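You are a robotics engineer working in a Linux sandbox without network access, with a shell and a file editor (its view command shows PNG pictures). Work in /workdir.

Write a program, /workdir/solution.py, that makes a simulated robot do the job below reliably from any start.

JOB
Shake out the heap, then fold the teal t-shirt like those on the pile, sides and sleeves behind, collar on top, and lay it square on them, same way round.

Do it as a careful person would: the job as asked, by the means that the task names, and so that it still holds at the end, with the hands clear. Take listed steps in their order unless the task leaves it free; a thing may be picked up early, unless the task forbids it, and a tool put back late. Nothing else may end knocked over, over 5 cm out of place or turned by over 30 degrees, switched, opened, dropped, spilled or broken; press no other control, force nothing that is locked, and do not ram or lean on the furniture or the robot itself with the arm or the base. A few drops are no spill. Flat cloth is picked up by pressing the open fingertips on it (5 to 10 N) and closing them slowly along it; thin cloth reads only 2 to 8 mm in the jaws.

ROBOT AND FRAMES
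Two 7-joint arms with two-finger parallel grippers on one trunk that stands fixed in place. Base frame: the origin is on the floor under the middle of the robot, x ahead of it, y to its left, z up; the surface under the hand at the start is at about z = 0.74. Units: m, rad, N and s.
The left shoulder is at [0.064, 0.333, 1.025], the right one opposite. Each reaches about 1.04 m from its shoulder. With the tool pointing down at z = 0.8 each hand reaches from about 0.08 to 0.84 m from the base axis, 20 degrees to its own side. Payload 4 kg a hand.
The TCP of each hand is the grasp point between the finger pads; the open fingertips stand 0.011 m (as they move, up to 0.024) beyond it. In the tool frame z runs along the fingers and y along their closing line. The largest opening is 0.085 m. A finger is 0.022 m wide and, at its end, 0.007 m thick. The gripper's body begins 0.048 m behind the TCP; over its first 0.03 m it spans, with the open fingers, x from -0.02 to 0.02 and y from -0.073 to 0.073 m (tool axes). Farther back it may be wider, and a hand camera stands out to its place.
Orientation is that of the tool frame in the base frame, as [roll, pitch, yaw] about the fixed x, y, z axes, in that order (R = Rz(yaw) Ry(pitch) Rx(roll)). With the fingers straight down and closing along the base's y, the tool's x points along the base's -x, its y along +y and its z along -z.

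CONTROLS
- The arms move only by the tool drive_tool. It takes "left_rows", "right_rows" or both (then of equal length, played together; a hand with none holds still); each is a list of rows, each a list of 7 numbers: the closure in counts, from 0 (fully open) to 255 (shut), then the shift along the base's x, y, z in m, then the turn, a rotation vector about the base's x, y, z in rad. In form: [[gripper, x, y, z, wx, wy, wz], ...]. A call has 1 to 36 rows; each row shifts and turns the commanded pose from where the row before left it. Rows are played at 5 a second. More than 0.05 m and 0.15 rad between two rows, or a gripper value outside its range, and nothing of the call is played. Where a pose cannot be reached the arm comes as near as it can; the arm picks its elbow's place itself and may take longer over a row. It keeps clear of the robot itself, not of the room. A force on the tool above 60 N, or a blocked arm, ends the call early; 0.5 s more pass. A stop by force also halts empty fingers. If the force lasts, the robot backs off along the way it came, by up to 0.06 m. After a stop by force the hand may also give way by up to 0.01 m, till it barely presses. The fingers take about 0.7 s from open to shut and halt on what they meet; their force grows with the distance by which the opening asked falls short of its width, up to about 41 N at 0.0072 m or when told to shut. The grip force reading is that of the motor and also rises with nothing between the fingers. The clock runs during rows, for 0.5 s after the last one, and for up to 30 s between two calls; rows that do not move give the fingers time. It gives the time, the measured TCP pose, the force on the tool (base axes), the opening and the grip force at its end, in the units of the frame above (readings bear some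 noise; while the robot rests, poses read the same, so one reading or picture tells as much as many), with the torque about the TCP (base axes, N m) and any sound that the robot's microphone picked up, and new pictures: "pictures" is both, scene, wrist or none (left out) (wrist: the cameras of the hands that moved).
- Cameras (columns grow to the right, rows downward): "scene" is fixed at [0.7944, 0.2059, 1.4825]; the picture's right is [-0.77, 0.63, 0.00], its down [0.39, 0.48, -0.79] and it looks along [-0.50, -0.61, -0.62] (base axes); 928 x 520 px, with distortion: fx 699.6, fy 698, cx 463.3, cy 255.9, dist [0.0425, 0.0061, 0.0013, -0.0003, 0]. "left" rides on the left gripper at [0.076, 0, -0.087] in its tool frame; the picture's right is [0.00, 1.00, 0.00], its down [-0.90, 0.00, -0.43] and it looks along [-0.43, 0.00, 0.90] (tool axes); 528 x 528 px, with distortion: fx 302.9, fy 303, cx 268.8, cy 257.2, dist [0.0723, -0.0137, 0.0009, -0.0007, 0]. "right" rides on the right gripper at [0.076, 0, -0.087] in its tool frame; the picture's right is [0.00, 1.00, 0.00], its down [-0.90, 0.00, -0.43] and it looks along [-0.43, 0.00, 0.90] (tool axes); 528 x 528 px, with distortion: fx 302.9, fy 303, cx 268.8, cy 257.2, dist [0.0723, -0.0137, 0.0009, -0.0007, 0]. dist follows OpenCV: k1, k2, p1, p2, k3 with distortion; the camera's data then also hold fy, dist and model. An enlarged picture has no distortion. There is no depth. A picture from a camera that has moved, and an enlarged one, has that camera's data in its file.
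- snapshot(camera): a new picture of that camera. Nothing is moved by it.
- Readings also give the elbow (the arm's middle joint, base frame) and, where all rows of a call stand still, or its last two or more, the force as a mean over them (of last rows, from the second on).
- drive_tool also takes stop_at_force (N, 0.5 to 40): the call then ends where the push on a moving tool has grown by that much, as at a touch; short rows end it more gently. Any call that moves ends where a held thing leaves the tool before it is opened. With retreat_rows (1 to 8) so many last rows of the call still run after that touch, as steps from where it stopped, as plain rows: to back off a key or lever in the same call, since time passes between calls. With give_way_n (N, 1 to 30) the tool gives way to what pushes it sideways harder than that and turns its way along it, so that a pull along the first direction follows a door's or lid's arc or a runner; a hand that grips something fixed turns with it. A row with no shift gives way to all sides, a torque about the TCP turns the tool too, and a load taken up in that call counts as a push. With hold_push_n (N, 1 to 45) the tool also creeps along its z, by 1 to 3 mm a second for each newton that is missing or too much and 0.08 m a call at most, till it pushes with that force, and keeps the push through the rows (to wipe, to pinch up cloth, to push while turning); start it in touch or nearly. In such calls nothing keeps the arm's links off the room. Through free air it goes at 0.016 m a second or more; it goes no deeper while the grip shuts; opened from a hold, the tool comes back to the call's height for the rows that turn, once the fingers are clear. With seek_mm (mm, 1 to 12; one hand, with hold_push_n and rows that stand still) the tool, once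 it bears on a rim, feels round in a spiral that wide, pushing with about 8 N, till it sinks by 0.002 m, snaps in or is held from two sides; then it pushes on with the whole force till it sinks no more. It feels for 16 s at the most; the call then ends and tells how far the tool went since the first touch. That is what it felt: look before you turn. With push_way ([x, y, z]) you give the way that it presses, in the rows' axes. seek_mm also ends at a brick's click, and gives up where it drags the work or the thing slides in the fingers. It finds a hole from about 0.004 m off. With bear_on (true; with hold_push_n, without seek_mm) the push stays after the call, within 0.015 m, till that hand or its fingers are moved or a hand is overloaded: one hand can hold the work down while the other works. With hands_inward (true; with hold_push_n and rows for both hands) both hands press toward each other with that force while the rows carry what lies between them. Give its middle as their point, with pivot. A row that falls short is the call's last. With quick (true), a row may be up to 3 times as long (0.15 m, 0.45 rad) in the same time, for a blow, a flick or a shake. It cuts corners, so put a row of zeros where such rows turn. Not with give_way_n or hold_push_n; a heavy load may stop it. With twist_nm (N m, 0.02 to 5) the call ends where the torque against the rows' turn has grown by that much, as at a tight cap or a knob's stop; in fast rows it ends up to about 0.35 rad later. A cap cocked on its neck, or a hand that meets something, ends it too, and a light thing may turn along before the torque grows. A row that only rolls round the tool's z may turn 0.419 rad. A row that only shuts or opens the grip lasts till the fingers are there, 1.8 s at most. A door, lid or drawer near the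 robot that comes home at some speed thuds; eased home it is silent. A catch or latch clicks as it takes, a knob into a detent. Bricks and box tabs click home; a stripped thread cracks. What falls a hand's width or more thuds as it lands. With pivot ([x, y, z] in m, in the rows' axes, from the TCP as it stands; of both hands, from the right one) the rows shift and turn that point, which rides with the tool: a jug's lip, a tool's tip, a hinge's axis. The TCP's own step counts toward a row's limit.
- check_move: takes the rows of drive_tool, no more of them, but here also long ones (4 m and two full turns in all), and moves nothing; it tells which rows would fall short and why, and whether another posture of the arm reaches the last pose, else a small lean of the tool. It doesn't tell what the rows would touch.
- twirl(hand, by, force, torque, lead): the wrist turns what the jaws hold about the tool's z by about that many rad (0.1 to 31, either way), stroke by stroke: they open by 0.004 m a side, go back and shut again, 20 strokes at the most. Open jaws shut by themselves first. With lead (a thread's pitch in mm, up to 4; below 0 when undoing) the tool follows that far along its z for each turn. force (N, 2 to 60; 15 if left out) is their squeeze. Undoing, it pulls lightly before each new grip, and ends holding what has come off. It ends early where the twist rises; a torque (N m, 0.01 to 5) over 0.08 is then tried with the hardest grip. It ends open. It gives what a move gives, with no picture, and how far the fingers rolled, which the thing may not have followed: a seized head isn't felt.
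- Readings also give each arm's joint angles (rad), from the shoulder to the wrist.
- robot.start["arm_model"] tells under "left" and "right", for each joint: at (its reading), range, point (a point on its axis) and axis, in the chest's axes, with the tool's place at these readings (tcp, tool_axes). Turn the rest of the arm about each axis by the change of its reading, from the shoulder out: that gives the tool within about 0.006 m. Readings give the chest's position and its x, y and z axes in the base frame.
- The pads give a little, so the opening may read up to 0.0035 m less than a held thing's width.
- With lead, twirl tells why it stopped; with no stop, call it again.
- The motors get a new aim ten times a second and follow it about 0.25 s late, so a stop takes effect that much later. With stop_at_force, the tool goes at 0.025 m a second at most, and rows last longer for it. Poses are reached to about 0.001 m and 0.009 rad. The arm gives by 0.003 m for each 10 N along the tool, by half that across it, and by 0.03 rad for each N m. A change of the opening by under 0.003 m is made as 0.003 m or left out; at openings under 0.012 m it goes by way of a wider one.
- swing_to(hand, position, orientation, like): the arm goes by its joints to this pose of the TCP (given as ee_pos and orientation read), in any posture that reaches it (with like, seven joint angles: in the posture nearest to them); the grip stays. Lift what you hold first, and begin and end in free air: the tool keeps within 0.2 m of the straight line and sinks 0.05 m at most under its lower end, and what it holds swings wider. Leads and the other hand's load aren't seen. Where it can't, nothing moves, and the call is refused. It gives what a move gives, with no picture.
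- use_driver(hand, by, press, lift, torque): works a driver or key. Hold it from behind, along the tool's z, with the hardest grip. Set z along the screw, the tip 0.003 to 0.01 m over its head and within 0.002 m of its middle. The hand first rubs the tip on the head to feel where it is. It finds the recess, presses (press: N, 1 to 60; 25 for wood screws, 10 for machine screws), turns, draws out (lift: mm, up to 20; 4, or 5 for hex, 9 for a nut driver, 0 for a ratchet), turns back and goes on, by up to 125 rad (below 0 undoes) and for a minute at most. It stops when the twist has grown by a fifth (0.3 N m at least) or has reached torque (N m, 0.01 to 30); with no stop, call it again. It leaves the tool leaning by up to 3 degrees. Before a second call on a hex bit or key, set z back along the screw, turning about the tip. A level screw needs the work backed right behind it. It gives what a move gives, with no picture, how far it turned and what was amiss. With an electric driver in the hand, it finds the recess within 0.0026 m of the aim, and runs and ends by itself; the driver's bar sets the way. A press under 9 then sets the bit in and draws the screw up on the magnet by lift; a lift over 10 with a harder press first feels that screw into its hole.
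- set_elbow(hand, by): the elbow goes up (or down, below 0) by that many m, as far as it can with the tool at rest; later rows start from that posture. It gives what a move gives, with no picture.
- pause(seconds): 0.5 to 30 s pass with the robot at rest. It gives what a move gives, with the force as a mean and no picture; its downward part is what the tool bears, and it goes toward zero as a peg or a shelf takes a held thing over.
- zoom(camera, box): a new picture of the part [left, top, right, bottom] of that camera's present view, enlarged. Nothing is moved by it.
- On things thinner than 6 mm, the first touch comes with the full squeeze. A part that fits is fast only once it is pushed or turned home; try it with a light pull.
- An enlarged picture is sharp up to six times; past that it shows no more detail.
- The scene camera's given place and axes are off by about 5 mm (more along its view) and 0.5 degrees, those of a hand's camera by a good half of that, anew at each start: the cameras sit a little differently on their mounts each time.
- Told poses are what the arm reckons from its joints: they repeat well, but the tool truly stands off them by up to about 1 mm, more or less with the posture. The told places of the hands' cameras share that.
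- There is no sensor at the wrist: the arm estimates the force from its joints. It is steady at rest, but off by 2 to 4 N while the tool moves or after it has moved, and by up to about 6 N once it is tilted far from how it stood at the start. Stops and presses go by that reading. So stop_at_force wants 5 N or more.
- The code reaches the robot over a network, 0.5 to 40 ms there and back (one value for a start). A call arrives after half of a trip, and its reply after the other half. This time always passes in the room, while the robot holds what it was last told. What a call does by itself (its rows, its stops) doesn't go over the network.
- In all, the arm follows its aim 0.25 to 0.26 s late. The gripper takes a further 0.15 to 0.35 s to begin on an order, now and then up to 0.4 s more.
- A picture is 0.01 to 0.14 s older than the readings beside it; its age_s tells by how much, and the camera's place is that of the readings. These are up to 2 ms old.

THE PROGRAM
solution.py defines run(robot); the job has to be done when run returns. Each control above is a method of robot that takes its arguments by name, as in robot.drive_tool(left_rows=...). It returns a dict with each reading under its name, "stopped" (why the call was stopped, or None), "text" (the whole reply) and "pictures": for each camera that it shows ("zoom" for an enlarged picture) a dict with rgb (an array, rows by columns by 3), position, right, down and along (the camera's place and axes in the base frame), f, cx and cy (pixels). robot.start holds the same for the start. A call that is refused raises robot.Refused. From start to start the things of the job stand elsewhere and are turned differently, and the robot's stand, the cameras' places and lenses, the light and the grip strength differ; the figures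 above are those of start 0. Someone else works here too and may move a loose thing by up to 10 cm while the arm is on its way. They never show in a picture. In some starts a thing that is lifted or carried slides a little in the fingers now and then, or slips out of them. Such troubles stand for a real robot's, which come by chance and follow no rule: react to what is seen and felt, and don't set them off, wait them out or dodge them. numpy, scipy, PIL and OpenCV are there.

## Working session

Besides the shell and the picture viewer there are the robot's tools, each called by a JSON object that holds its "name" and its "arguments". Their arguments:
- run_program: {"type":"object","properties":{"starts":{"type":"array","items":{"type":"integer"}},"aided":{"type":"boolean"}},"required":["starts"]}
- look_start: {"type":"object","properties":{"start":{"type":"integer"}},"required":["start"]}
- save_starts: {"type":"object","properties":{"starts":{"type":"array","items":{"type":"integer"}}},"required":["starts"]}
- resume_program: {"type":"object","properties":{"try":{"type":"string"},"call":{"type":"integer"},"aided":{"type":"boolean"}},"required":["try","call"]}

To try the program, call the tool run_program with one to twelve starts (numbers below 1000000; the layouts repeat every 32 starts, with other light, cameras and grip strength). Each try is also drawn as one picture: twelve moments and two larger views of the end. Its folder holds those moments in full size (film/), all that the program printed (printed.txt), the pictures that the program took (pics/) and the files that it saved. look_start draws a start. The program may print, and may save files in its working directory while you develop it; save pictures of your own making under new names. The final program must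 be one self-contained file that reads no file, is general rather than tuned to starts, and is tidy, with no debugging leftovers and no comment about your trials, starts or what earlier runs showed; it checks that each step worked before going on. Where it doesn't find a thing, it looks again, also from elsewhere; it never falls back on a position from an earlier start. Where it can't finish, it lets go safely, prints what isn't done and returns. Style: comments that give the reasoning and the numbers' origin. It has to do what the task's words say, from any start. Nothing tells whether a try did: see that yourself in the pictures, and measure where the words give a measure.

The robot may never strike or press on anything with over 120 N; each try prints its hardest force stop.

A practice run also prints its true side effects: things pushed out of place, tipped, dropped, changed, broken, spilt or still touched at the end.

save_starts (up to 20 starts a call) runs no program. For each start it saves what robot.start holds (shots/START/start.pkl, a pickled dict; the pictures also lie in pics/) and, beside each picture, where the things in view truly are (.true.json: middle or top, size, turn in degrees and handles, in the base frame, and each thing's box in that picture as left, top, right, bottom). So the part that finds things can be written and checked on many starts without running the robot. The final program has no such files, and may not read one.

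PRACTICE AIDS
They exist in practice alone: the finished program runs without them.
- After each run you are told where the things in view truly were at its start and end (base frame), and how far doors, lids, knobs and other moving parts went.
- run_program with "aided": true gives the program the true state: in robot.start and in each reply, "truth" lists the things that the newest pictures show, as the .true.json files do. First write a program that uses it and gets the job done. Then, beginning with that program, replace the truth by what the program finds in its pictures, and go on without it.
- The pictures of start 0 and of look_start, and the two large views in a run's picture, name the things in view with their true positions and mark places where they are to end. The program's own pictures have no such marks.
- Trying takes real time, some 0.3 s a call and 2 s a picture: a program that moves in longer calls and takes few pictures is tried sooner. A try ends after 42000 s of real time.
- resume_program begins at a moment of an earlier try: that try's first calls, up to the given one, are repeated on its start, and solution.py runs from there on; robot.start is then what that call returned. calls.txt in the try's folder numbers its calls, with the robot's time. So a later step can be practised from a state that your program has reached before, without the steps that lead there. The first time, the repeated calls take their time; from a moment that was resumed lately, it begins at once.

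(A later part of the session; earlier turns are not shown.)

```bash
cd /workdir; sed -n 780,1120p fold.py
```

```text
        # If the shirt was too short to reach the table, the next trail has to go lower.
        whole, self.hang = self.hang == DIAGONAL, self.hang - 0.15
        self.take_tip(taker, -way, watch)
        self.hang = DIAGONAL
        # Only the whole diagonal touches down early enough to lie this far behind the hand.
        behind = np.linalg.norm(self.span()[:2])
        print(f'tip {behind:.3f} behind')  # DEV
        if whole and behind > 0.265 and holder in arms.holding:
            return True
        arms.open([holder])
        return False

    def span(self):
        return self.arms.at['left'][:3] - self.arms.at['right'][:3]

    def carry(self, span, line):
        """Move the held line, which is span long; each entry gives the right hand's xy, the bearing
        of the left hand from it, and the height.  Both hands turn with the line."""
        arms, paths = self.arms, {hand: [] for hand in HANDS}
        for xy, angle, height in line:
            for hand, distance in zip(HANDS, (span, 0)):
                at = xy + distance * heading(angle)
                z = max(TABLE + height, PILE_TOP + 0.02 if self.by_pile(at, 0.04) else 0)
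                paths[hand].append(spot(at, z, arms.at[hand][3] + wrapped(angle - bearing(self.span()))))
        arms.move(paths)

    def lay(self, span, depth, y, end, stretch=0.0):
        """Lift the shirt by both hands, span apart, so that it hangs by depth, shake it, wider by stretch,
        and draw it flat onto the table.  The right hand goes along y and ends at x = end."""
        arms = self.arms
        # Cloth doesn't slide, so the draw must be as long as the hang and the bend where it lands,
        # as far as the left arm reaches and the table's depth of 0.8 allows.
        shoulder = arms.shoulder['left']
        reach = shoulder[0] + np.sqrt(1.03 ** 2 - (y + span - shoulder[1]) ** 2 - (TABLE + depth - shoulder[2]) ** 2)
        far = min(end + depth + 0.04, reach, self.near + 0.7)
        paths = {}
        for hand, offset in zip(HANDS, (span + stretch, 0)):
            top = spot((min(far, 0.82), y + offset), TABLE + depth + 0.1, -10)
            paths[hand] = [arms.at[hand] * 0.7 + top * 0.3 + [0, 0, 0.05, 0, 0], top]
        arms.move(paths, 0.35)
        arms.shake(HANDS)
        self.carry(span, [((far, y), 90, depth + 0.01)])
        self.carry(span, [((far + share * (end - far), y), 90, height)
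                          for share, height in ((0.3, 0.76 * depth), (0.73, 0.33 * depth), (1, 0.05))])

    def lay_flat(self, span):
        """From a hem corner in the left hand and that side's sleeve in the right the shirt hangs by 0.67.
        Shaken with that edge taut, it lets its folds fall out."""
        self.lays += 1
        self.lay(span, 0.67, self.right + 0.14, self.near + 0.015, 0.03)
        self.arms.release(HANDS)

    def take_sleeve(self):
        """The shirt lies doubled on its diagonal.  The right hand takes the free corner.  Tells whether
        that is a sleeve and the left hand holds the hem corner of the same side."""
        arms = self.arms
        ends = {hand: arms.at[hand][:2] for hand in HANDS}
        arms.release(['right'])
        arms.open(['right'])
        watch = spot((ends['right'][0] + 0.24, self.right + 0.36), 1.15, 0, 20)
        arms.move({'right': [spot((0.5, self.right + 0.2), 1.0, 0), watch]}, 0.4)
        # Only the part with the collar and the free sleeve shows its true outline.
        view = self.shirt_view([arms.photo('right')]).hide(GRID[..., 0] < ends['right'][0] + 0.15)
        fits = []
        for hand, side in zip(HANDS, (1, -1)):
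            # If this hand has the hem corner, the shirt's axis lies about 50 degrees off the draw,
            # and the slack has let the shirt fall about 0.05 outward and 0.07 towards that hand.
            corner = ends[hand] + (0.05, 0.07 * side)
            guesses = [(*(corner + (dx, dy) - placed((0, 0, -side * angle), (HEM, side * SEAM))), -side * angle)
                       for angle in range(35, 66, 5) for dx in np.arange(-0.1, 0.07, 0.02)
                       for dy in np.arange(-0.08, 0.09, 0.02)]
            pose, agreement = view.fit(SHIRT, guesses)
            sleeve_off = np.linalg.norm(placed(pose, (SLEEVE_TIP[0], side * SLEEVE_TIP[1]))
                                        - self.tip_hold(view, heading(pose[2] + 90 * side), 0))
            inside = area_of(placed(pose, SHIRT)) & view.known
            overlap = (inside & view.cloth).sum() / (inside | view.cloth).sum()
            print(f'sleeve fit {side} {pose.round(2)} agreement {agreement:.2f} off {sleeve_off:.3f} overlap {overlap:.2f} ahead {pose[0] - corner[0]:.3f}')  # DEV
            plausible = abs(pose[2] + 47 * side) < 17 and pose[0] > corner[0]
            if plausible and agreement > 0.5 and overlap > 0.9 and sleeve_off < 0.05:
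                fits.append((agreement, side, pose[2] + 90 * side))
        _, side, direction = max(fits, default=(0, 0, 0))
        if side != 1:
            arms.release(['left'])
            arms.move({'left': self.waiting()['left']}, 0.4)
        self.take_tip('right', heading(direction), watch)
        return 'left' in arms.holding

    def shake_out(self):
        """Pass the shirt on to the other hand.  Once the hands have its diagonal, spread it."""
        self.lays = 0
        if self.trail('right' if 'right' in self.arms.holding else 'left'):
            # The trailed cloth has 0.08 or more of slack.  Doubled on the diagonal it hangs by 0.46.
            span = min(np.linalg.norm(self.span()) + 0.07, 0.65)
            self.lay(span, 0.47, self.right + 0.105, max(self.near + 0.02, self.pile[0] - 0.11))
            if self.take_sleeve():
                self.lay_flat(SIDE_SPAN)

    def lay_again(self, view):
        """Spread a shirt anew that lies open but creased or face down.  Tells whether that could be done."""
        pose, _ = view.fit(SHIRT, view.search(SHIRT))
        body = view.covered(placed(pose, band(HEM, SHOULDER[0], SEAM)))
        face_up = view.print.sum() * CELL ** 2 > 0.2 * PRINT_AREA
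        print(f'shirt at {pose.round(3)}, body {body:.2f}, face up {face_up}')  # DEV
        if self.lays > 2 or abs(wrapped(pose[2] - SPREAD_TURN)) > 25 or body < 0.8:
            return False
        # Laid from its near side the shirt keeps the same face up; from the far side it turns over.
        for side in (-1, 1) if face_up else (1,):
            corner = placed(pose, (HEM, side * (SEAM + 0.03)))
            holds = [self.nearest(view, corner, 0.012),
                     self.nearest(view, placed(pose, (SLEEVE_TIP[0] + 0.05, side * 0.5)), 0.012)]
            print(f'side {side}: holds {own(pose, holds).round(3).tolist()}')  # DEV
            short = np.linalg.norm(holds[0] - corner)
            if short < 0.2 and side * own(pose, holds[1])[1] > 0.25:
                # Cloth that hangs beyond the left hand folds under, so such a hold is worth only one go.
                if short > 0.11:
                    self.lays = 2
                self.pinch({hand: self.arms.facing(hand, xy, TABLE) for hand, xy in zip(HANDS, holds)}, TIP_OPENING)
                # Each pinch takes up about 0.017 of the side's length.
                self.lay_flat(min(np.linalg.norm(self.span()) - 0.035, SIDE_SPAN))
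                return True
        return False

    # -- folding

    def spread_pose(self, view, lenient=False):
        """The shirt's pose, if it lies face up with the cross fold smooth from seam to seam.  Slight creases
        and a flopped collar mostly fall out as it is lifted, but spreading it again is surer."""
        for pose in view.prints(SPREAD_TURN):
            middle = placed(pose, (CROSS_FOLD, 0))
            seams = np.array([view.extent(middle, pose[2] + turn) for turn in (90, -90)])
            body = view.covered(placed(pose, band(CROSS_FOLD - 0.1, SHOULDER[0], 0.2)))
            creased = view.creased(placed(pose, band(CROSS_FOLD - 0.05, 0.05, 0.2)))
            sleeve = view.covered(placed(pose, np.array([*SLEEVE, SHOULDER]) * [1, -1]))
            print(f'spread at {pose.round(3)}: seams {seams.round(3)} body {body:.2f} creased {creased:.3f} sleeve {sleeve:.2f} lenient {lenient}')  # DEV
            if abs(pose[2] - SPREAD_TURN) > 22 or abs(seams - SEAM).max() > 0.04 or sleeve < 0.3:
                continue
            if lenient and body > 0.9 and creased < 0.035:
                return pose
            collar = view.collar(pose)
            if body > 0.95 and creased < 0.015 and collar is not None and collar[0] > 0.205:
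                return pose

    def halved_pose(self, view):
        """The shirt's pose, if it lies beside the pile with its hem behind."""
        for pose in view.prints(HALVED_TURN):
            if (abs(pose[2] - HALVED_TURN) < 22 and not self.by_pile(pose[:2], 0)
                    and view.extent(placed(pose, (0, -SIDE_FOLD)), pose[2] + 180) < 0.19):
                return pose

    def squared_up(self, view, pose):
        """The halved shirt's pose with its axis through the collar, if it lies well enough to go on."""
        collar = view.collar(pose)
        if collar is None:
            return None
        pose = pose + [0, 0, bearing(collar)]
        fold = -view.extent(placed(pose, (0, -SIDE_FOLD)), pose[2] + 180)
        seam = view.extent(placed(pose, (FOLD_EDGE + 0.04, 0)), pose[2] - 90)
        creased = view.creased(placed(pose, [(-0.09, 0), (0.15, 0), (0.15, -0.17), (-0.09, -0.17)]))
        print(f'halved at {pose.round(3)}: fold {fold:.3f} seam {seam:.3f} creased {creased:.3f}')  # DEV
        # The hands laid the cross fold square to HALVED_TURN; 8 degrees off that is 0.02 at its ends.
        square = abs(pose[2] - HALVED_TURN) < 8 and (abs(collar - (0.234, 0)) < (0.018, 0.035)).all()
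        if square and abs(fold - FOLD_EDGE) < 0.03 and abs(seam - SEAM) < 0.035 and creased < 0.04:
            return pose

    def fold_across(self, view, pose):
        """Lift the shirt by both side seams on the cross fold and draw it down with the collar half on top."""
        arms = self.arms
        middle = placed(pose, (CROSS_FOLD, 0))
        targets = {}
        for hand, angle in zip(HANDS, (pose[2] + 90, pose[2] - 90)):
            xy = middle + (view.extent(middle, angle) - 0.025) * heading(angle)
            # The fingers close across the fold, unless the hand has to tilt: then they must close level.
            near = np.linalg.norm(xy - arms.shoulder[hand][:2]) < 0.68
            targets[hand] = spot(xy, TABLE, pose[2] + 90) if near else arms.facing(hand, xy, TABLE)
        # The turn that follows would carry the right elbow to the wall, so it starts 0.9 rad inward.
        arms.swing('right', spot(targets['right'][:2] + [0.05, -0.05], 1.0, targets['right'][3]), 0.9)
        self.pinch(targets, SEAM_OPENING)
        # The collar ends turned to the right, which brings the right side fold within both hands' reach.
        angle, length = HALVED_TURN + 90, COLLAR - FOLD_EDGE
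        span = np.linalg.norm(self.span())
        end = np.array([max(self.near + 0.03, 0.31), self.right + 0.265])
        start = np.array([0.74, self.right + 0.105])
        pivot = start + span * heading(angle)
        turning = [(pivot - span * heading(a), a, length + 0.06) for a in (25, 48, angle)]
        self.carry(span, [(arms.at['right'][:2] + [0.03, 0], bearing(self.span()), 0.2)] + turning)
        self.carry(span, [(start, angle, length)])
        # Once the hem touches, the hands go sideways farther than down, to draw it out flat underneath.
        self.carry(span, [(start + share * (end - start), angle, height)
                          for share, height in ((0.22, 0.26), (0.6, 0.17), (0.95, 0.045), (1, 0.02))])
        arms.release(HANDS)

    def fold_onto_pile(self, view, pose):
        """Lift the halved shirt by its right side fold and lower it onto the pile in a zigzag."""
        arms = self.arms
        fold = -view.extent(placed(pose, (0, -SIDE_FOLD)), pose[2] + 180)
        # The right hand is as near the shoulder as it can be with the hem still under it; the hem
        # would hang askew otherwise.
        holds = {'left': fold + 0.022, 'right': min(2 * fold - HEM - 0.02, 0.16)}
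        self.pinch({hand: spot(placed(pose, (x, -SIDE_FOLD)), TABLE + 0.003, pose[2]) for hand, x in holds.items()},
                   FOLD_OPENING)

        def follow(frames):
            # High up the right hand has to tilt; the left tilts with it to keep its camera clear.
            arms.move({hand: [spot(placed(frame, (x, y)), z, frame[2], min(60 * (z - PILE_TOP), 14) * (hand == 'left'))
                              for frame, y, z in frames] for hand, x in holds.items()})

        # Half of the gathered cloth stands above the fingertips; the rest of the width hangs below them.
        pleat = FOLD_OPENING / 2
        hang = SIDE_FOLD + SLEEVE_TIP[1] - pleat
        top = PILE_TOP + 0.006
        # A length that differs from the pile's is shared between both ends.
        pile = self.pile + np.append(heading(self.pile[2]) * (FOLD_EDGE - fold) / 2, 0)
        between = (pose + pile) / 2 + [0.05, 0, 0]
        landing = 2 * SIDE_FOLD - SLEEVE_TIP[1] + 0.01
        # Peel it off the table in an arc, until it hangs free.
        follow([(pose, -SIDE_FOLD + 0.02, TABLE + 0.15), (pose + [0.05, 0, 0], -0.02, TABLE + 0.33),
                (between, landing, top + hang + 0.04), (pile, landing, top + hang + 0.04)])
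        arms.call('pause', seconds=0.5)
        # The far side lands first and is laid out past the left fold; coming back rolls that fold into place.
        follow([(pile, landing, top + hang - 0.02), (pile, 0.06, top + hang - 0.11),
                (pile, SIDE_FOLD + OVERLAY, top + 0.235)])
        follow([(pile, 0.07, top + 0.18), (pile, -SIDE_FOLD + pleat + 0.03, top + 0.06),
                (pile, -SIDE_FOLD + pleat, top + 0.02)])
        self.on_pile = True
        arms.release(HANDS)

    def flaw(self):
        """What is amiss with the top of the pile, if anything."""
        view = TopView(self.photos[:1], PILE_TOP + 0.015)
        poses = view.prints(self.pile[2])
        if not poses:
            return 'its print does not show whole'
        askew = np.linalg.norm(placed(poses[0], FOLDED) - placed(self.pile, FOLDED), axis=1).max()
        creased = view.creased(placed(self.pile, band(-0.09, 0.16, 0.115)))
        # How far the cloth reaches past each of the pile's four edges, as those show from above.
        lengthwise, across = np.linspace((-0.13, 0), (0.26, 0), 80), np.linspace((0, -0.16), (0, 0.16), 65)
        edges = [(lengthwise, 90, 0.138), (lengthwise, -90, 0.138), (across, 180, 0.109), (across, 0, COLLAR)]
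        past = [np.array([view.extent(start, self.pile[2] + turn) for start in placed(self.pile, starts)]) - edge
                for starts, turn, edge in edges]
        print(f'on the pile at {own(self.pile, poses[0][:2]).round(3)} {poses[0][2] - self.pile[2]:.1f}: askew {askew:.3f} creased {creased:.3f} {view.creased(placed(self.pile, band(0.12, 0.2, 0.1))):.3f} past', [(round(1000 * np.median(p)), round(1000 * p.max())) for p in past])  # DEV
        # The print's place is true to 0.005; its angle only to 2 degrees, which is 0.01 at the corners.
        if np.hypot(*(poses[0] - self.pile)[:2]) > 0.022 or askew > 0.04 or max(map(np.median, past)) > 0.022:
            return 'it does not lie square on the others'
        if max(side.max() - max(np.median(side), 0) for side in past) > 0.016:
            return 'a part of it sticks out'
        if creased > 0.02:
            return 'it is not smooth'

    # -- the whole

    def work_on_table(self, view):
        """Take the step that the shirt is ready for."""
        # The right camera sees all of a halved shirt; a seam between two pictures would skew its angle.
        single = TopView(self.photos[1:2], TABLE + 0.006)
        if (halved := self.halved_pose(single)) is not None:
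            if (pose := self.squared_up(single, halved)) is not None:
                self.fold_onto_pile(single, pose)
            else:
                self.take_collar(halved)
        elif (pose := self.spread_pose(view)) is not None:
            self.fold_across(view, pose)
        elif not self.lay_again(view):
            if (pose := self.spread_pose(view, lenient=True)) is not None:
                self.fold_across(view, pose)
            else:
                self.grasp()

    def step(self):
        """Look at the shirt and do what its state calls for.  Tells whether the work is at an end."""
        self.look()
        if not self.on_pile:
            self.pile = find_pile(self.photos, self.pile)
            view = self.find_shirt()
            if view is None:
                self.take_off_pile()
            else:
                self.work_on_table(view)
            return False
        flaw = self.flaw()
        # Beginning again takes a fifth of the time allowed, or a third with setbacks.
        if flaw and self.time_used() < 0.6:
            print('folding it again, since', flaw)
            self.take_off_pile()
            return False
        print(f'not done: the shirt is on the pile, but {flaw}' if flaw else 'done')
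        return True

    def put_down(self):
        """Lay down what is still held, along the middle of the strip, and lift the hand clear."""
        arms = self.arms
        if not arms.holding:
            return
        hand = max(arms.holding)
        arms.open([OTHER[hand]])
        try:
            arms.move({OTHER[hand]: self.waiting()[OTHER[hand]]}, 0.4)
            arms.move({hand: [arms.facing(hand, (x, self.right + 0.33), TABLE + height)
                              for x, height in ((0.75, 0.55), (0.45, 0.08))]})
            arms.release([hand])
        except Setback:
            arms.open([hand])
            arms.still([hand])

    def run(self):
        self.survey()
        while self.setbacks < 9 and self.time_used() < 0.88:
            try:
                if self.arms.holding:
                    self.shake_out()
                elif self.step():
                    return
                self.setbacks = 0
            except Setback as setback:
                print('setback:', setback)
                self.setbacks += 1
                if self.setbacks % 3 == 0:
                    self.put_down()
        print('not done: the shirt could not be folded onto the pile')
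        self.put_down()


def run(robot):
    try:
        Job(robot).run()
    except (LookupError, Setback) as reason:
        print('not done:', reason)
```

```bash
cd /workdir/tools; python story.py 016 2>&1 | cut -c1-200 | head -300
```

```text
===== 016_start96
  10 [103] shirt at [  1.004   0.634 -30.   ], body 0.00, face up False
  11 [114] -> grasp
  25 [2277] tip 0.388 behind
  35 [3508] tip 0.267 behind
  44 [4415] sleeve fit 1 [  0.49  -0.21 -45.27] agreement 0.61 off 0.002 overlap 0.96 ahead 0.161
  62 [6589] spread at [  0.563  -0.258 -73.168]: seams [0.225 0.239] body 1.00 creased 0.035 sleeve 0.91 lenient False
  62 [6589] collar [ 0.228 -0.008] 0.76
  62 [6589] shirt at [  0.555  -0.248 -74.668], body 0.97, face up True
  62 [6589] side -1: holds [[-0.261, -0.191], [0.107, -0.333]]
  63 [6696] -> lay_again
  80 [9300] spread at [  0.561  -0.3   -76.05 ]: seams [0.229 0.241] body 1.00 creased 0.015 sleeve 0.93 lenient False
  80 [9300] collar [ 0.237 -0.014] 0.77
  81 [9316] -> fold_across
  97 [10801] collar [0.238 0.001] 0.77
  97 [10801] halved at [  0.478  -0.135 -20.33 ]: fold -0.122 seam 0.250 creased 0.000
  98 [10832] -> fold_onto_pile
  114 [12341] on the pile at [ 0.004 -0.005] 1.2: askew 0.010 creased 0.000 0.010 past [(-6, -2), (-3, 2), (13, 29), (-7, 6)]
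  114 [12341] FLAW None
  123 [12386] logbot.Abort: no time for another
===== 016_start97
  10 [96] shirt at [  0.884   0.634 -10.   ], body 0.00, face up False
  11 [109] -> grasp
  24 [2349] tip 0.447 behind
  34 [3304] tip 0.507 behind
  43 [4163] sleeve fit 1 [  0.47  -0.26 -41.  ] agreement 0.65 off 0.009 overlap 0.96 ahead 0.141
  61 [6035] spread at [  0.568  -0.393 -81.543]: seams [0.228 0.246] body 0.99 creased 0.000 sleeve 0.86 lenient False
  61 [6035] collar [0.192 0.004] 0.65
  61 [6035] shirt at [  0.553  -0.368 -80.734], body 0.99, face up True
  61 [6035] side -1: holds [[-0.286, -0.227], [0.108, -0.312]]
  62 [6061] -> lay_again
  79 [7969] spread at [  0.549  -0.367 -79.168]: seams [0.231 0.246] body 1.00 creased 0.000 sleeve 0.95 lenient False
  79 [7969] collar [0.227 0.001] 0.81
  80 [7981] -> fold_across
  96 [10198] collar [ 0.229 -0.005] 0.82
  96 [10198] halved at [  0.467  -0.187 -21.753]: fold -0.110 seam 0.250 creased 0.000
  97 [10232] -> fold_onto_pile
  112 [11589] on the pile at [0.001 0.01 ] 2.7: askew 0.022 creased 0.000 0.009 past [(3, 6), (-8, 3), (7, 25), (-21, -3)]
  112 [11589] FLAW a part of it sticks out
  120 [11617] logbot.Abort: no time for another
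===== 016_start98
  10 [98] shirt at [  1.074   0.634 -35.   ], body 0.00, face up False
  11 [108] -> grasp
  25 [2826] tip 0.325 behind
  35 [3926] tip 0.261 behind
  45 [5203] tip 0.381 behind
  54 [6353] sleeve fit 1 [  0.51  -0.15 -44.06] agreement 0.53 off 0.013 overlap 0.95 ahead 0.157
  72 [8749] shirt at [  0.561  -0.223 -74.686], body 0.96, face up True
  72 [8749] side -1: holds [[-0.235, -0.193], [0.103, -0.33]]
  73 [8765] -> lay_again
  90 [10670] spread at [  0.583  -0.243 -80.355]: seams [0.228 0.275] body 0.93 creased 0.062 sleeve 0.92 lenient False
  90 [10670] shirt at [  0.533  -0.198 -74.677], body 0.93, face up True
  90 [10670] spread at [  0.583  -0.243 -80.355]: seams [0.228 0.275] body 0.93 creased 0.062 sleeve 0.92 lenient True
  91 [10677] -> grasp
  106 [11609] tip 0.503 behind
  115 [12411] sleeve fit 1 [  0.48  -0.12 -52.57] agreement 0.55 off 0.003 overlap 0.95 ahead 0.127
  133 [13920] spread at [  0.587  -0.232 -79.403]: seams [0.231 0.242] body 0.99 creased 0.004 sleeve 0.85 lenient False
  133 [13920] collar [ 0.203 -0.016] 0.65
  133 [13920] shirt at [  0.575  -0.21  -79.269], body 0.97, face up True
  133 [13920] side -1: holds [[-0.202, -0.224], [0.107, -0.338]]
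  133 [13920] side 1: holds [[-0.216, 0.204], [0.096, 0.356]]
  134 [13935] -> lay_again
  135 [14027] logbot.Abort: wall time
===== 016_start99
  10 [99] shirt at [  0.114  -0.766 -20.   ], body 0.00, face up False
  11 [110] -> grasp
  25 [2686] tip 0.328 behind
  35 [3840] tip 0.446 behind
  44 [4802] sleeve fit 1 [  0.48  -0.1  -43.91] agreement 0.65 off 0.008 overlap 0.96 ahead 0.146
  62 [7057] spread at [  0.569  -0.227 -83.47 ]: seams [0.236 0.241] body 1.00 creased 0.007 sleeve 0.94 lenient False
  62 [7057] collar [ 0.229 -0.002] 0.79
  63 [7072] -> fold_across
  79 [9232] collar [ 0.235 -0.001] 0.80
  79 [9232] halved at [  0.473  -0.046 -20.686]: fold -0.116 seam 0.245 creased 0.000
  80 [9325] -> fold_onto_pile
  95 [11113] on the pile at [0.001 0.011] -0.4: askew 0.012 creased 0.001 0.021 past [(2, 8), (-8, 2), (11, 19), (-21, -7)]
  95 [11113] FLAW None
  103 [11142] logbot.Abort: no time for another
===== 016_start103
  10 [115] shirt at [ 0.144 -0.806 30.   ], body 0.00, face up False
  11 [125] -> grasp
  25 [2746] tip 0.391 behind
  35 [3861] tip 0.293 behind
  44 [4853] sleeve fit 1 [  0.44  -0.13 -60.71] agreement 0.66 off 0.006 overlap 0.96 ahead 0.097
  62 [6898] spread at [  0.563  -0.158 -73.964]: seams [0.22  0.224] body 1.00 creased 0.020 sleeve 0.81 lenient False
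  62 [6898] collar [ 0.229 -0.009] 0.80
  62 [6898] shirt at [  0.564  -0.148 -74.294], body 0.96, face up True
  62 [6898] side -1: holds [[-0.259, -0.178], [0.108, -0.343]]
  63 [6960] -> lay_again
  80 [9693] shirt at [ 0.692 -0.468 10.259], body 0.41, face up True
  81 [9706] -> grasp
  96 [11119] tip 0.290 behind
  105 [11920] sleeve fit 1 [  0.49  -0.13 -45.45] agreement 0.64 off 0.001 overlap 0.96 ahead 0.143
  123 [13422] shirt at [  0.578  -0.191 -79.356], body 0.98, face up False
  123 [13422] side 1: holds [[-0.342, 0.191], [0.071, 0.345]]
  124 [13437] -> lay_again
  129 [14087] logbot.Abort: wall time
===== 016_start105
  16 [140] shirt at [  0.164  -0.696 -20.   ], body 0.00, face up False
  17 [152] -> grasp
  30 [2639] tip 0.372 behind
  40 [3868] tip 0.307 behind
  49 [4967] sleeve fit 1 [ 4.700e-01 -2.000e-02 -4.334e+01] agreement 0.59 off 0.004 overlap 0.96 ahead 0.137
  67 [7248] spread at [ 5.6800e-01 -7.1000e-02 -7.6728e+01]: seams [0.228 0.241] body 1.00 creased 0.000 sleeve 0.98 lenient False
  67 [7248] collar [ 0.23  -0.006] 0.78
  68 [7262] -> fold_across
  84 [9206] collar [ 0.238 -0.007] 0.81
  84 [9206] halved at [  0.465   0.068 -22.368]: fold -0.101 seam 0.247 creased 0.015
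  85 [9287] -> fold_onto_pile
  100 [11127] on the pile at [-0.008  0.009] 1.3: askew 0.018 creased 0.000 0.002 past [(5, 8), (-6, 5), (-5, 12), (-23, -7)]
  100 [11127] FLAW None
  108 [11162] logbot.Abort: no time for another
===== 016_start106
  10 [116] shirt at [  0.134  -0.616 -25.   ], body 0.00, face up False
  11 [131] -> grasp
  25 [2597] tip 0.327 behind
  36 [3789] tip 0.233 behind
  46 [4996] tip 0.344 behind
  74 [8395] tip 0.453 behind
  83 [10242] sleeve fit -1 [ 0.55  0.1  37.54] agreement 0.50 off 0.045 overlap 0.93 ahead 0.132
  102 [11694] tip 0.301 behind
  120 STOP move<trail<shake_out stopped in row 5 (right hand): the held thing left the tool; the commanded pose is now the
  120 [13340] setback: no cloth in the right hand
  125 [13423] shirt at [  0.307   0.164 133.146], body 0.50, face up False
  126 [13432] -> grasp
  132 [14028] logbot.Abort: wall time
===== 016_start107
  10 [98] shirt at [ 4.0000e-01 -9.1000e-02 -1.9915e+02], body 0.17, face up False
  11 [110] -> grasp
  24 [2360] tip 0.379 behind
  34 [3477] tip 0.448 behind
  43 [4449] sleeve fit 1 [  0.46  -0.09 -44.44] agreement 0.61 off 0.011 overlap 0.96 ahead 0.133
  61 [6597] spread at [  0.587  -0.218 -77.436]: seams [0.224 0.245] body 0.88 creased 0.002 sleeve 0.56 lenient False
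  61 [6597] collar [ 0.145 -0.007] 0.62
  61 [6597] shirt at [  0.552  -0.157 -85.599], body 0.94, face up True
  61 [6597] side -1: holds [[-0.177, -0.221], [0.143, -0.301]]
  61 [6597] side 1: holds [[-0.296, 0.154], [0.087, 0.345]]
  62 [6614] -> lay_again
  79 [8978] shirt at [  0.517  -0.185 -83.682], body 0.94, face up False
  80 [8993] -> grasp
  95 [10722] tip 0.416 behind
  104 [11546] sleeve fit 1 [  0.43  -0.11 -47.88] agreement 0.73 off 0.005 overlap 0.97 ahead 0.097
  122 [12990] shirt at [  0.561  -0.17  -78.468], body 0.93, face up False
  122 [12990] side 1: holds [[-0.239, 0.178], [0.079, 0.348]]
  123 [13005] -> lay_again
  131 [14054] logbot.Abort: wall time
===== 016_start116
  10 [109] shirt at [   0.224   -0.454 -109.773], body 0.00, face up False
  11 [121] -> grasp
  25 [2733] tip 0.382 behind
  35 [3858] tip 0.438 behind
  54 STOP move<trail<shake_out stopped in row 6 (right hand): the held thing left the tool; the commanded pose is now the
  65 [6775] tip 0.616 behind
  93 [11078] tip 0.412 behind
  102 [11805] sleeve fit 1 [  0.49  -0.09 -43.97] agreement 0.67 off 0.012 overlap 0.97 ahead 0.093
  120 [13470] spread at [  0.578  -0.178 -72.565]: seams [0.222 0.238] body 0.99 creased 0.002 sleeve 0.78 lenient False
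  120 [13470] collar [ 0.212 -0.012] 0.71
  121 [13482] -> fold_across
  126 [14033] logbot.Abort: wall time
===== 016_start120
  13 [126] shirt at [ 0.254 -0.786 45.   ], body 0.00, face up False
  14 [137] -> grasp
  28 [2596] tip 0.363 behind
  38 [3759] tip 0.272 behind
  47 [4610] sleeve fit 1 [ 5.400e-01 -4.000e-02 -5.427e+01] agreement 0.60 off 0.038 overlap 0.96 ahead 0.169
  66 [6599] shirt at [ 5.1500e-01 -6.1000e-02 -6.5214e+01], body 0.79, face up True
  67 [6610] -> grasp
  82 [9067] tip 0.266 behind
  91 [10540] sleeve fit 1 [ 3.700e-01 -4.000e-02 -5.337e+01] agreement 0.59 off 0.100 overlap 0.92 ahead 0.006
  110 [11713] tip 0.403 behind
  119 [12563] sleeve fit 1 [ 3.900e-01 -4.000e-02 -5.959e+01] agreement 0.62 off 0.004 overlap 0.94 ahead 0.022
  130 [14008] logbot.Abort: wall time
===== 016_start123
  10 [97] shirt at [  0.204  -0.796 -70.   ], body 0.00, face up False
  11 [111] -> grasp
  25 [2479] tip 0.398 behind
  35 [3642] tip 0.261 behind
  45 [4972] tip 0.241 behind
  55 [6491] tip 0.306 behind
  64 [7859] sleeve fit 1 [  0.5   -0.08 -52.51] agreement 0.57 off 0.018 overlap 0.95 ahead 0.170
  82 [10188] spread at [  0.546  -0.097 -64.033]: seams [0.204 0.154] body 0.94 creased 0.065 sleeve 0.76 lenient False
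  82 [10188] shirt at [  0.519  -0.09  -66.064], body 0.82, face up True
  82 [10188] side -1: holds [[-0.242, -0.097], [0.077, -0.315]]
  82 [10188] side 1: holds [[-0.141, 0.187], [0.078, 0.355]]
  82 [10188] spread at [  0.546  -0.097 -64.033]: seams [0.204 0.154] body 0.94 creased 0.065 sleeve 0.76 lenient True
  83 [10195] -> grasp
  99 [11411] tip 0.280 behind
  108 [12120] sleeve fit 1 [  0.46  -0.08 -49.23] agreement 0.69 off 0.004 overlap 0.97 ahead 0.132
  126 [13737] shirt at [  0.571  -0.149 -77.729], body 0.96, face up False
  126 [13737] side 1: holds [[-0.299, 0.197], [0.076, 0.343]]
  127 [13793] -> lay_again
  130 [14096] logbot.Abort: wall time
===== 016_start127
  16 [146] shirt at [  0.254  -0.796 -50.   ], body 0.00, face up False
  17 [157] -> grasp
  31 [2507] tip 0.319 behind
  41 [3587] tip 0.445 behind
  50 [4530] sleeve fit -1 [3.000e-01 1.000e-02 9.515e+01] agreement 0.43 off 0.100 overlap 0.72 ahead -0.032
  69 [6460] tip 0.365 behind
  97 [10422] tip 0.445 behind
  106 [11134] sleeve fit 1 [ 4.600e-01  1.000e-02 -4.515e+01] agreement 0.69 off 0.003 overlap 0.97 ahead 0.134
  125 [12386] shirt at [  0.56   -0.088 -82.441], body 0.97, face up False
  125 [12386] side 1: holds [[-0.295, 0.211], [0.059, 0.355]]
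  126 [12451] -> lay_again
  142 [13946] spread at [  0.546  -0.125 -84.608]: seams [0.209 0.262] body 0.99 creased 0.033 sleeve 0.68 lenient False
  142 [13946] collar [0.213 0.01 ] 0.76
  142 [13946] shirt at [  0.526  -0.104 -77.274], body 0.96, face up True
  142 [13946] spread at [  0.546  -0.125 -84.608]: seams [0.209 0.262] body 0.99 creased 0.033 sleeve 0.68 lenient True
  143 [13962] -> fold_across
  144 [14049] logbot.Abort: wall time
```

```bash
cd /workdir/tools; for f in t/f.py t/d.py t/h.py t/g.py t/i.py hangs.py trails.py film.py; do echo "=== $f"; cat $f; done
```

```text
=== t/f.py
import sys; sys.path.insert(0,'/workdir/tools')
from replay import *
from fold import *
np.set_printoptions(precision=3,suppress=True,linewidth=200)
film=[]
for a in sys.argv[1:]:
    R=Run(a); print('==',a); ns=[]
    for i,x in enumerate(R.L,1):
        if 'lay_flat' in x[3] and x[2] and ('shake<lay' in x[3] or 'still<release' in x[3] or 'still<open' in x[3]):
            A=R.arms(i); l,r=A.tip('left'),A.tip('right')
            T=R.truth(i); P=np.array(T['own_corners']+[T['neck']])-l
            print(i,x[3][:14],'span %.3f w %.1f %.1f'%(np.linalg.norm((l-r)[:2]),A.state['left_width']*1e3,A.state['right_width']*1e3),' '.join('%s(%.3f %.3f %.3f)'%(n,*q) for n,q in zip(('H0','H1','S0','S1','N'),P)))
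            if 'shake<lay' in x[3]: ns.append(i)
    film.append(a+':'+','.join(map(str,ns)))
print(' '.join(film))
=== t/d.py
import sys,time; sys.path.insert(0,'/workdir/tools')
from replay import *
from fold import *
ims=[]
for a in sys.argv[2:]:
    name,calls=a.split(':'); R=Run(name)
    for n in map(int,calls.split(',')):
        J=job(R,n); J.photos=[R.photo(n),R.photo(n+1)]
        view=TopView(J.photos,TABLE+.004); im=image(view); im=np.clip(im*1.25,0,255).astype(np.uint8)
        T=R.truth(n+1)
        for q,c in zip(T['own_corners']+[T['neck']],[(0,0,255)]*2+[(255,0,0)]*2+[(255,255,255)]): cv2.circle(im,px(q),3,c,-1)
        outline(im,J.pile,band(-.12,.27,.153),(0,255,0))
        y=px((0,J.wall))[0]; im=im[40:380,max(y-420,0):y+20]; im=cv2.copyMakeBorder(im,0,0,0,440-im.shape[1],0)
        cv2.putText(im,f'{R.n}:{n}',(3,14),0,.5,(0,255,255),1); ims.append(im)
sheet(ims,int(sys.argv[1]))
=== t/h.py
# own-frame view of looks: h.py per kind run:calls
import sys,time; sys.path.insert(0,'/workdir/tools')
from replay import *
from fold import *
ims=[]; k=800
for a in sys.argv[3:]:
    name,calls=a.split(':'); R=Run(name)
    for n in map(int,calls.split(',')):
        J=job(R,n); J.photos=[R.photo(n),R.photo(n+1)]; half=sys.argv[2]=='h'
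        view=J.shirt_view(J.photos); pose=view.prints(HALVED_TURN if half else SPREAD_TURN)[0]
        x0,x1=(.3,-.2) if half else (.3,-.45)
        g=np.stack(np.meshgrid(np.arange(x0,x1,-1/k),np.arange(.38,-.38,-1/k),indexing='ij'),-1); W=np.dstack([placed(pose,g),np.full(g.shape[:2],TABLE+.006)])
        out=np.zeros(g.shape[:2]+(3,),np.uint8); best=np.zeros(g.shape[:2])
        for ph in J.photos:
            u,v=project(ph.picture,W); ray=W-ph.eye; st=-ray[...,2]/np.linalg.norm(ray,axis=2)*cv2.remap(ph.clear,u,v,cv2.INTER_NEAREST)
            im=cv2.remap(np.clip(ph.rgb*1.35,0,255).astype(np.uint8)[...,::-1].copy(),u,v,cv2.INTER_CUBIC); out[st>best]=im[st>best]; best=np.maximum(best,st)
        P=lambda q:(int(round((.38-q[1])*k)),int(round((x0-q[0])*k)))
        cv2.polylines(out,[np.array([P(q) for q in (mirrored([(FOLD_EDGE,SEAM),*SLEEVE,SHOULDER,*NECK]) if half else SHIRT)])],True,(0,255,255),1)
        cv2.polylines(out,[np.array([P(q) for q in own(pose,placed(J.pile,band(-.118,.254,.143)))])],True,(0,255,0),1)
        T=R.truth(n+1)
        for q,c in zip(own(pose,np.array(T['own_corners']+[T['neck']])[:,:2]),[(0,0,255)]*2+[(255,0,0)]*2+[(255,255,255)]): cv2.circle(out,P(q),4,c,-1)
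        nx=[i for i,x in enumerate(R.L,1) if i>n and 'shut' in x[3]][:1]
        for i in nx:
            A=R.arms(i)
            if i-n<9:
                for h in HANDS: cv2.drawMarker(out,P(own(pose,A.tip(h)[:2])),(255,0,255),0,14,2)
        cv2.putText(out,f'{R.n}:{n} {pose.round(2)}',(3,14),0,.5,(0,0,255),1); ims.append(out)
sheet(ims,int(sys.argv[1]))
=== t/g.py
import sys; sys.path.insert(0,'/workdir/tools')
from replay import *
from fold import *
ims=[]
for a in sys.argv[2:]:
    name,calls=a.split(':'); R=Run(name)
    for n in map(int,calls.split(',')):
        p=picture(R.d,n,'scene'); im=p['rgb'][...,::-1].copy(); im=cv2.resize(im,None,fx=.62,fy=.62,interpolation=cv2.INTER_AREA)
        cv2.putText(im,f'{R.n}:{n}',(3,14),0,.5,(0,0,255),1); ims.append(im)
sheet(ims,int(sys.argv[1]))
=== t/i.py
import sys; sys.path.insert(0,'/workdir/tools')
from replay import *
from fold import *
ims=[]
for name in sys.argv[2:]:
    R=Run(name)
    lays=[i for i,x in enumerate(R.L,1) if 'shake<lay<lay_flat<shake_out' in x[3] and x[2]]
    for l in lays:
        n=max(i for i,x in enumerate(R.L[:l],1) if x[0]=='snapshot' and ('photo<take_sleeve' in x[3] or 'sleeve' in x[3]))
        c=[i for i,x in enumerate(R.L[:l],1) if 'carry<lay' in x[3]][-1]
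        p=picture(R.d,n,'right'); im=p['rgb'][...,::-1][:430].copy(); im=np.clip(im*1.3,0,255).astype(np.uint8)
        T=R.truth(n)
        for q,cc in zip(T['own_corners'],[(0,0,255)]*2+[(255,0,0)]*2):
            u,v=project(p,np.array([q])); cv2.circle(im,(int(u[0]),int(v[0])),4,cc,-1)
        im=cv2.resize(im,None,fx=.85,fy=.85,interpolation=cv2.INTER_AREA)
        cv2.putText(im,f'{R.n}:{n}',(3,14),0,.5,(0,0,255),1); ims.append(im)
sheet(ims,int(sys.argv[1]))
=== hangs.py
# usage: hangs.py per which run... : scene pictures of each side lay; which = offsets from the shake call
from replay import *
ims=[]; per=int(sys.argv[1]); offs=[int(x) for x in sys.argv[2].split(',')]
for a in sys.argv[3:]:
    name,_,only=a.partition(':'); R=Run(name); I=index(R.d)
    for i,x in enumerate(R.L,1):
        if x[3].startswith('move<shake<lay<lay_flat') and (not only or any(0<int(o)-i<14 for o in only.split(','))):
            for o in offs:
                if (i+o,'scene') in I:
                    im=cv2.imread(I[i+o,'scene']+'.png'); im=cv2.resize(im,(464,260),interpolation=cv2.INTER_AREA); cv2.putText(im,f'{R.n}:{i+o}',(3,14),0,.5,(0,0,255),1); ims.append(im)
                else: ims.append(np.zeros((260,464,3),np.uint8))
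sheet(ims,per)
=== trails.py
import sys,pickle,numpy as np,glob
from scipy.spatial.transform import Rotation as Rot
N=['H0','H1','S0','S1','N']
def tip(r,h): return np.array(r[h+'_ee_pos'])+Rot.from_euler('xyz',r[h+'_orientation']).apply([0,0,.022])
def tr(r):
    for t in r.get('truth',[]):
        if t['name']=='teal t-shirt' and 'own_corners' in t: return np.array(t['own_corners']+[t['neck']])
for d in sorted(glob.glob('/workdir/runs/'+sys.argv[1]+'_*')):
    L=pickle.load(open(d+'/log.pkl','rb')); print('==',d[-11:]); T=None; hang=''
    for i,(n,k,r,w) in enumerate(L,1):
        if not r: continue
        if tr(r) is not None: T=tr(r); age=i
        if 'shake<trail' in w and tr(r) is not None:
            h=[h for h in('left','right') if h+'_rows' in k][0]; p=tip(r,h); D=np.linalg.norm(T-p,axis=1)
            hang=f"{h[0]} holds {N[D.argmin()]}~{D.min():.3f} w{r[h+'_width']*1000:.1f} drops "+' '.join(f'{a}:{x:.2f}' for a,x in zip(N,p[2]-T[:,2]))
        if n=='drive_tool' and 'shut<pinch' in w and ('take_extreme' in w or 'take_tip' in w) and not(i<len(L) and 'shut' in L[i][3]):
            h=[h for h in('left','right') if h+'_rows' in k][0]; o='left' if h=='right' else 'right'; p=tip(r,h); D=np.linalg.norm(T-p,axis=1); j=D.argsort()
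            print(f" #{i} {hang} | {w.split('take_tip<')[-1][:6]} {h[0]} takes {N[j[0]]}~{D[j[0]]:.3f} {N[j[1]]}~{D[j[1]]:.3f} w{r[h+'_width']*1000:.1f} behind {np.linalg.norm((p-tip(r,o))[:2]):.3f}",'' if age>=i-1 else f'(old {i-age})'); hang=''
=== film.py
# usage: film.py height width run:calls ...   calls like 12,15s,16l,17r (default camera: what exists, scene first)
import sys,cv2,numpy as np,os,pickle,glob
from pf import index
H=int(sys.argv[1]); W=int(sys.argv[2]); ims=[]
for a in sys.argv[3:]:
    run,calls=a.split(':'); d='/workdir/runs/'+run
    for c in calls.split(','):
        cam={'s':'scene','l':'left','r':'right'}.get(c[-1]); n=int(c.rstrip('slr'))
        f=[index(d)[n,x]+'.png' for x in ([cam] if cam else('scene','left','right','zoom')) if (n,x) in index(d)]
        if not f: continue
        im=cv2.imread(f[0]); im=cv2.resize(im,(int(im.shape[1]*H/im.shape[0]),H),interpolation=cv2.INTER_AREA)
        cv2.putText(im,run.split('start')[-1]+':'+c,(3,14),0,0.5,(0,0,255),1); ims.append(im)
rows=[[]]
for im in ims:
    if sum(i.shape[1] for i in rows[-1])+im.shape[1]>W and rows[-1]: rows.append([])
    rows[-1].append(im)
rows=[np.hstack(r) for r in rows]; w=max(r.shape[1] for r in rows)
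if os.path.exists('/workdir/v/a.png'): os.remove('/workdir/v/a.png')
cv2.imwrite('/workdir/v/a.png',np.vstack([np.pad(r,((0,0),(0,w-r.shape[1]),(0,0))) for r in rows]))
```

```bash
cd /workdir/tools; python trails.py 016 | cut -c1-220
```

```text
== 16_start103
 #25 r holds N~0.085 w6.8 drops H0:0.46 H1:0.58 S0:0.41 S1:0.19 N:0.08 | trail< l takes H1~0.046 H0~0.131 w4.8 behind 0.390 
 #35 l holds H1~0.021 w4.8 drops H0:0.30 H1:0.02 S0:0.54 S1:0.68 N:0.65 | trail< r takes S1~0.066 S0~0.153 w3.2 behind 0.293 
 #49  | take_s r takes S0~0.016 H0~0.240 w2.4 behind 0.565 
 #86  | grasp< r takes S0~0.020 N~0.309 w6.0 behind 0.679 
 #96 r holds S0~0.021 w4.8 drops H0:0.71 H1:0.48 S0:0.02 S1:0.63 N:0.31 | trail< l takes H0~0.016 S1~0.134 w3.6 behind 0.290 
 #110  | take_s r takes S1~0.017 H1~0.200 w2.0 behind 0.537 
== 16_start105
 #30 r holds N~0.088 w6.1 drops H0:0.46 H1:0.57 S0:0.41 S1:0.18 N:0.08 | trail< l takes H1~0.003 H0~0.114 w4.8 behind 0.371 
 #40 l holds H1~0.003 w4.5 drops H0:0.40 H1:0.00 S0:0.50 S1:0.71 N:0.65 | trail< r takes S1~0.036 N~0.118 w3.8 behind 0.307 
 #54  | take_s r takes S0~0.010 H0~0.230 w3.5 behind 0.516 
== 16_start106
 #25 r holds N~0.096 w8.9 drops H0:0.44 H1:0.55 S0:0.42 S1:0.17 N:0.08 | trail< l takes H1~0.038 H0~0.077 w6.3 behind 0.327 
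 #36 l holds H1~0.154 w4.8 drops H0:0.20 H1:0.15 S0:0.57 S1:0.59 N:0.60 | trail< r takes N~0.044 S1~0.106 w5.2 behind 0.233 
 #46 r holds N~0.044 w4.4 drops H0:0.69 H1:0.75 S0:0.42 S1:0.29 N:0.04 | trail< l takes H1~0.015 H0~0.118 w3.3 behind 0.343 
 #64  | take_s r takes H0~0.013 S0~0.258 w2.2 behind 0.328 
 #74 r holds H0~0.012 w2.2 drops H0:-0.00 H1:0.46 S0:0.81 S1:0.58 N:0.73 | trail< l takes S0~0.009 N~0.121 w4.1 behind 0.454 
 #92  | take_s r takes S1~0.020 H1~0.088 w3.7 behind 0.590 
 #102 r holds S1~0.022 w3.7 drops H0:0.53 H1:0.76 S0:0.69 S1:0.01 N:0.36 | trail< l takes H1~0.008 S0~0.123 w3.0 behind 0.301 
 #119  | take_s r takes H0~0.012 N~0.111 w5.2 behind 0.460 
 #131  | grasp< r takes S1~0.014 N~0.369 w3.7 behind 0.699 
== 16_start107
 #24 r holds N~0.111 w7.3 drops H0:0.46 H1:0.58 S0:0.42 S1:0.18 N:0.10 | trail< l takes H1~0.007 H0~0.116 w3.6 behind 0.377 
 #34 l holds H1~0.007 w2.0 drops H0:0.45 H1:0.00 S0:0.54 S1:0.78 N:0.69 | trail< r takes S1~0.011 N~0.247 w4.8 behind 0.447 
 #48  | take_s r takes S0~0.021 H0~0.161 w4.8 behind 0.511 
 #85  | grasp< r takes S0~0.027 H1~0.366 w4.5 behind 0.593 
 #95 r holds S0~0.036 w3.9 drops H0:0.78 H1:0.54 S0:0.04 S1:0.70 N:0.38 | trail< l takes H0~0.021 S1~0.145 w3.1 behind 0.416 
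 #109  | take_s r takes S1~0.024 H1~0.151 w4.5 behind 0.507 
== 16_start116
 #25 r holds N~0.085 w8.8 drops H0:0.43 H1:0.54 S0:0.41 S1:0.17 N:0.07 | trail< l takes H1~0.009 H0~0.148 w6.7 behind 0.381 
 #35 l holds H1~0.025 w2.5 drops H0:0.40 H1:0.02 S0:0.60 S1:0.76 N:0.75 | trail< r takes N~0.015 S1~0.137 w3.5 behind 0.438 
 #53  | take_s r takes H0~0.134 S0~0.163 w2.5 behind 0.332 
 #65 r holds H0~0.830 w0.8 drops H0:0.83 H1:0.82 S0:0.85 S1:0.85 N:0.84 | trail< l takes H0~0.176 H1~0.208 w5.3 behind 0.614 
 #83  | take_s r takes S1~0.015 H0~0.089 w5.3 behind 0.342 
 #93 r holds S1~0.022 w4.5 drops H0:0.55 H1:0.77 S0:0.71 S1:0.02 N:0.39 | trail< l takes H1~0.009 S0~0.225 w6.0 behind 0.411 
 #107  | take_s r takes S0~0.016 H0~0.148 w3.2 behind 0.471 
== 16_start120
 #28 r holds N~0.101 w8.3 drops H0:0.44 H1:0.55 S0:0.42 S1:0.18 N:0.08 | trail< l takes H1~0.008 H0~0.137 w6.0 behind 0.363 
 #38 l holds H1~0.143 w2.4 drops H0:0.28 H1:0.14 S0:0.60 S1:0.65 N:0.63 | trail< r takes S1~0.014 S0~0.078 w4.1 behind 0.272 
 #53  | take_s r takes S0~0.015 H0~0.275 w4.4 behind 0.560 
 #72  | grasp< r takes S0~0.003 N~0.345 w4.1 behind 0.662 
 #82 r holds S0~0.003 w3.6 drops H0:0.70 H1:0.48 S0:-0.00 S1:0.65 N:0.33 | trail< l takes H0~0.046 H1~0.106 w4.1 behind 0.264 
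 #100  | take_s r takes S1~0.120 N~0.241 w4.8 behind 0.349 
 #110 r holds S1~0.096 w3.2 drops H0:0.59 H1:0.76 S0:0.60 S1:0.08 N:0.23 | trail< l takes H1~0.005 S0~0.196 w3.6 behind 0.403 
 #124  | take_s r takes S0~0.015 H0~0.098 w4.4 behind 0.517 
== 16_start123
 #25 r holds N~0.100 w6.0 drops H0:0.46 H1:0.59 S0:0.42 S1:0.18 N:0.09 | trail< l takes H1~0.016 H0~0.141 w4.3 behind 0.398 
 #35 l holds H1~0.016 w4.1 drops H0:0.29 H1:0.02 S0:0.54 S1:0.68 N:0.65 | trail< r takes S0~0.074 N~0.090 w4.1 behind 0.260 
 #45 r holds S1~0.116 w4.1 drops H0:0.53 H1:0.68 S0:0.50 S1:0.10 N:0.14 | trail< l takes H1~0.041 H0~0.143 w3.6 behind 0.241 
 #55 l holds H1~0.175 w2.4 drops H0:0.21 H1:0.17 S0:0.60 S1:0.63 N:0.64 | trail< r takes S1~0.005 S0~0.071 w4.8 behind 0.307 
 #69  | take_s r takes S0~0.020 H0~0.377 w4.1 behind 0.580 
 #88  | grasp< r takes S0~0.016 N~0.343 w4.1 behind 0.679 
 #99 r holds S0~0.016 w4.1 drops H0:0.76 H1:0.52 S0:0.02 S1:0.66 N:0.31 | trail< l takes H0~0.011 H1~0.122 w3.6 behind 0.281 
 #113  | take_s r takes S1~0.019 H1~0.225 w3.6 behind 0.533 
== 16_start127
 #31 r holds N~0.101 w8.1 drops H0:0.44 H1:0.55 S0:0.41 S1:0.18 N:0.09 | trail< l takes H1~0.029 H0~0.105 w4.4 behind 0.318 
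 #41 l holds H0~0.199 w1.6 drops H0:0.19 H1:0.28 S0:0.70 S1:0.64 N:0.79 | trail< r takes N~0.013 S0~0.124 w3.2 behind 0.445 
 #59  | take_s r takes H1~0.167 H0~0.235 w3.2 behind 0.247 
 #69 r holds H1~0.195 w3.2 drops H0:0.24 H1:0.19 S0:0.63 S1:0.67 N:0.67 | trail< l takes S1~0.105 N~0.146 w4.0 behind 0.363 
 #87  | take_s r takes S0~0.007 H0~0.344 w4.4 behind 0.403 
 #97 r holds S0~0.008 w3.6 drops H0:0.80 H1:0.57 S0:-0.00 S1:0.71 N:0.37 | trail< l takes H0~0.004 S1~0.201 w2.9 behind 0.445 
 #112  | take_s r takes S1~0.013 H1~0.181 w2.9 behind 0.527 
== 016_start96
 #25 r holds N~0.099 w6.4 drops H0:0.46 H1:0.57 S0:0.41 S1:0.18 N:0.09 | trail< l takes H1~0.034 H0~0.123 w3.2 behind 0.387 
 #35 l holds H1~0.040 w2.9 drops H0:0.34 H1:0.01 S0:0.52 S1:0.68 N:0.63 | trail< r takes S1~0.016 N~0.096 w5.1 behind 0.267 
 #49  | take_s r takes S0~0.010 H0~0.217 w3.5 behind 0.540 
== 016_start97
 #24 r holds N~0.104 w8.3 drops H0:0.43 H1:0.58 S0:0.41 S1:0.15 N:0.09 | trail< l takes H1~0.003 H0~0.200 w3.8 behind 0.446 
 #34 l holds H1~0.007 w1.9 drops H0:0.46 H1:0.01 S0:0.58 S1:0.80 N:0.72 | trail< r takes S1~0.015 N~0.188 w4.5 behind 0.507 
 #48  | take_s r takes S0~0.013 H0~0.162 w3.2 behind 0.511 
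== 016_start98
 #25 r holds N~0.102 w8.6 drops H0:0.42 H1:0.52 S0:0.40 S1:0.17 N:0.08 | trail< l takes H1~0.079 H0~0.101 w5.0 behind 0.325 
 #35 l holds H1~0.155 w4.7 drops H0:0.24 H1:0.14 S0:0.60 S1:0.64 N:0.64 | trail< r takes S1~0.016 S0~0.026 w4.0 behind 0.260 
 #45 r holds S1~0.012 w3.6 drops H0:0.53 H1:0.75 S0:0.70 S1:0.01 N:0.36 | trail< l takes H1~0.036 S0~0.218 w2.5 behind 0.381 
 #59  | take_s r takes S0~0.030 H0~0.213 w3.6 behind 0.528 
 #96  | grasp< r takes S1~0.016 H0~0.266 w3.6 behind 0.543 
 #106 r holds S1~0.020 w2.2 drops H0:0.57 H1:0.80 S0:0.72 S1:0.02 N:0.40 | trail< l takes H1~0.004 S0~0.243 w2.2 behind 0.504 
 #120  | take_s r takes S0~0.015 H0~0.151 w2.5 behind 0.542 
== 016_start99
 #25 r holds N~0.098 w7.3 drops H0:0.45 H1:0.57 S0:0.42 S1:0.18 N:0.09 | trail< l takes H1~0.014 S0~0.044 w2.6 behind 0.325 
 #35 l holds H1~0.010 w2.6 drops H0:0.47 H1:0.01 S0:0.57 S1:0.81 N:0.72 | trail< r takes S1~0.013 N~0.140 w4.0 behind 0.445 
 #49  | take_s r takes S0~0.016 H0~0.145 w2.6 behind 0.528 
```

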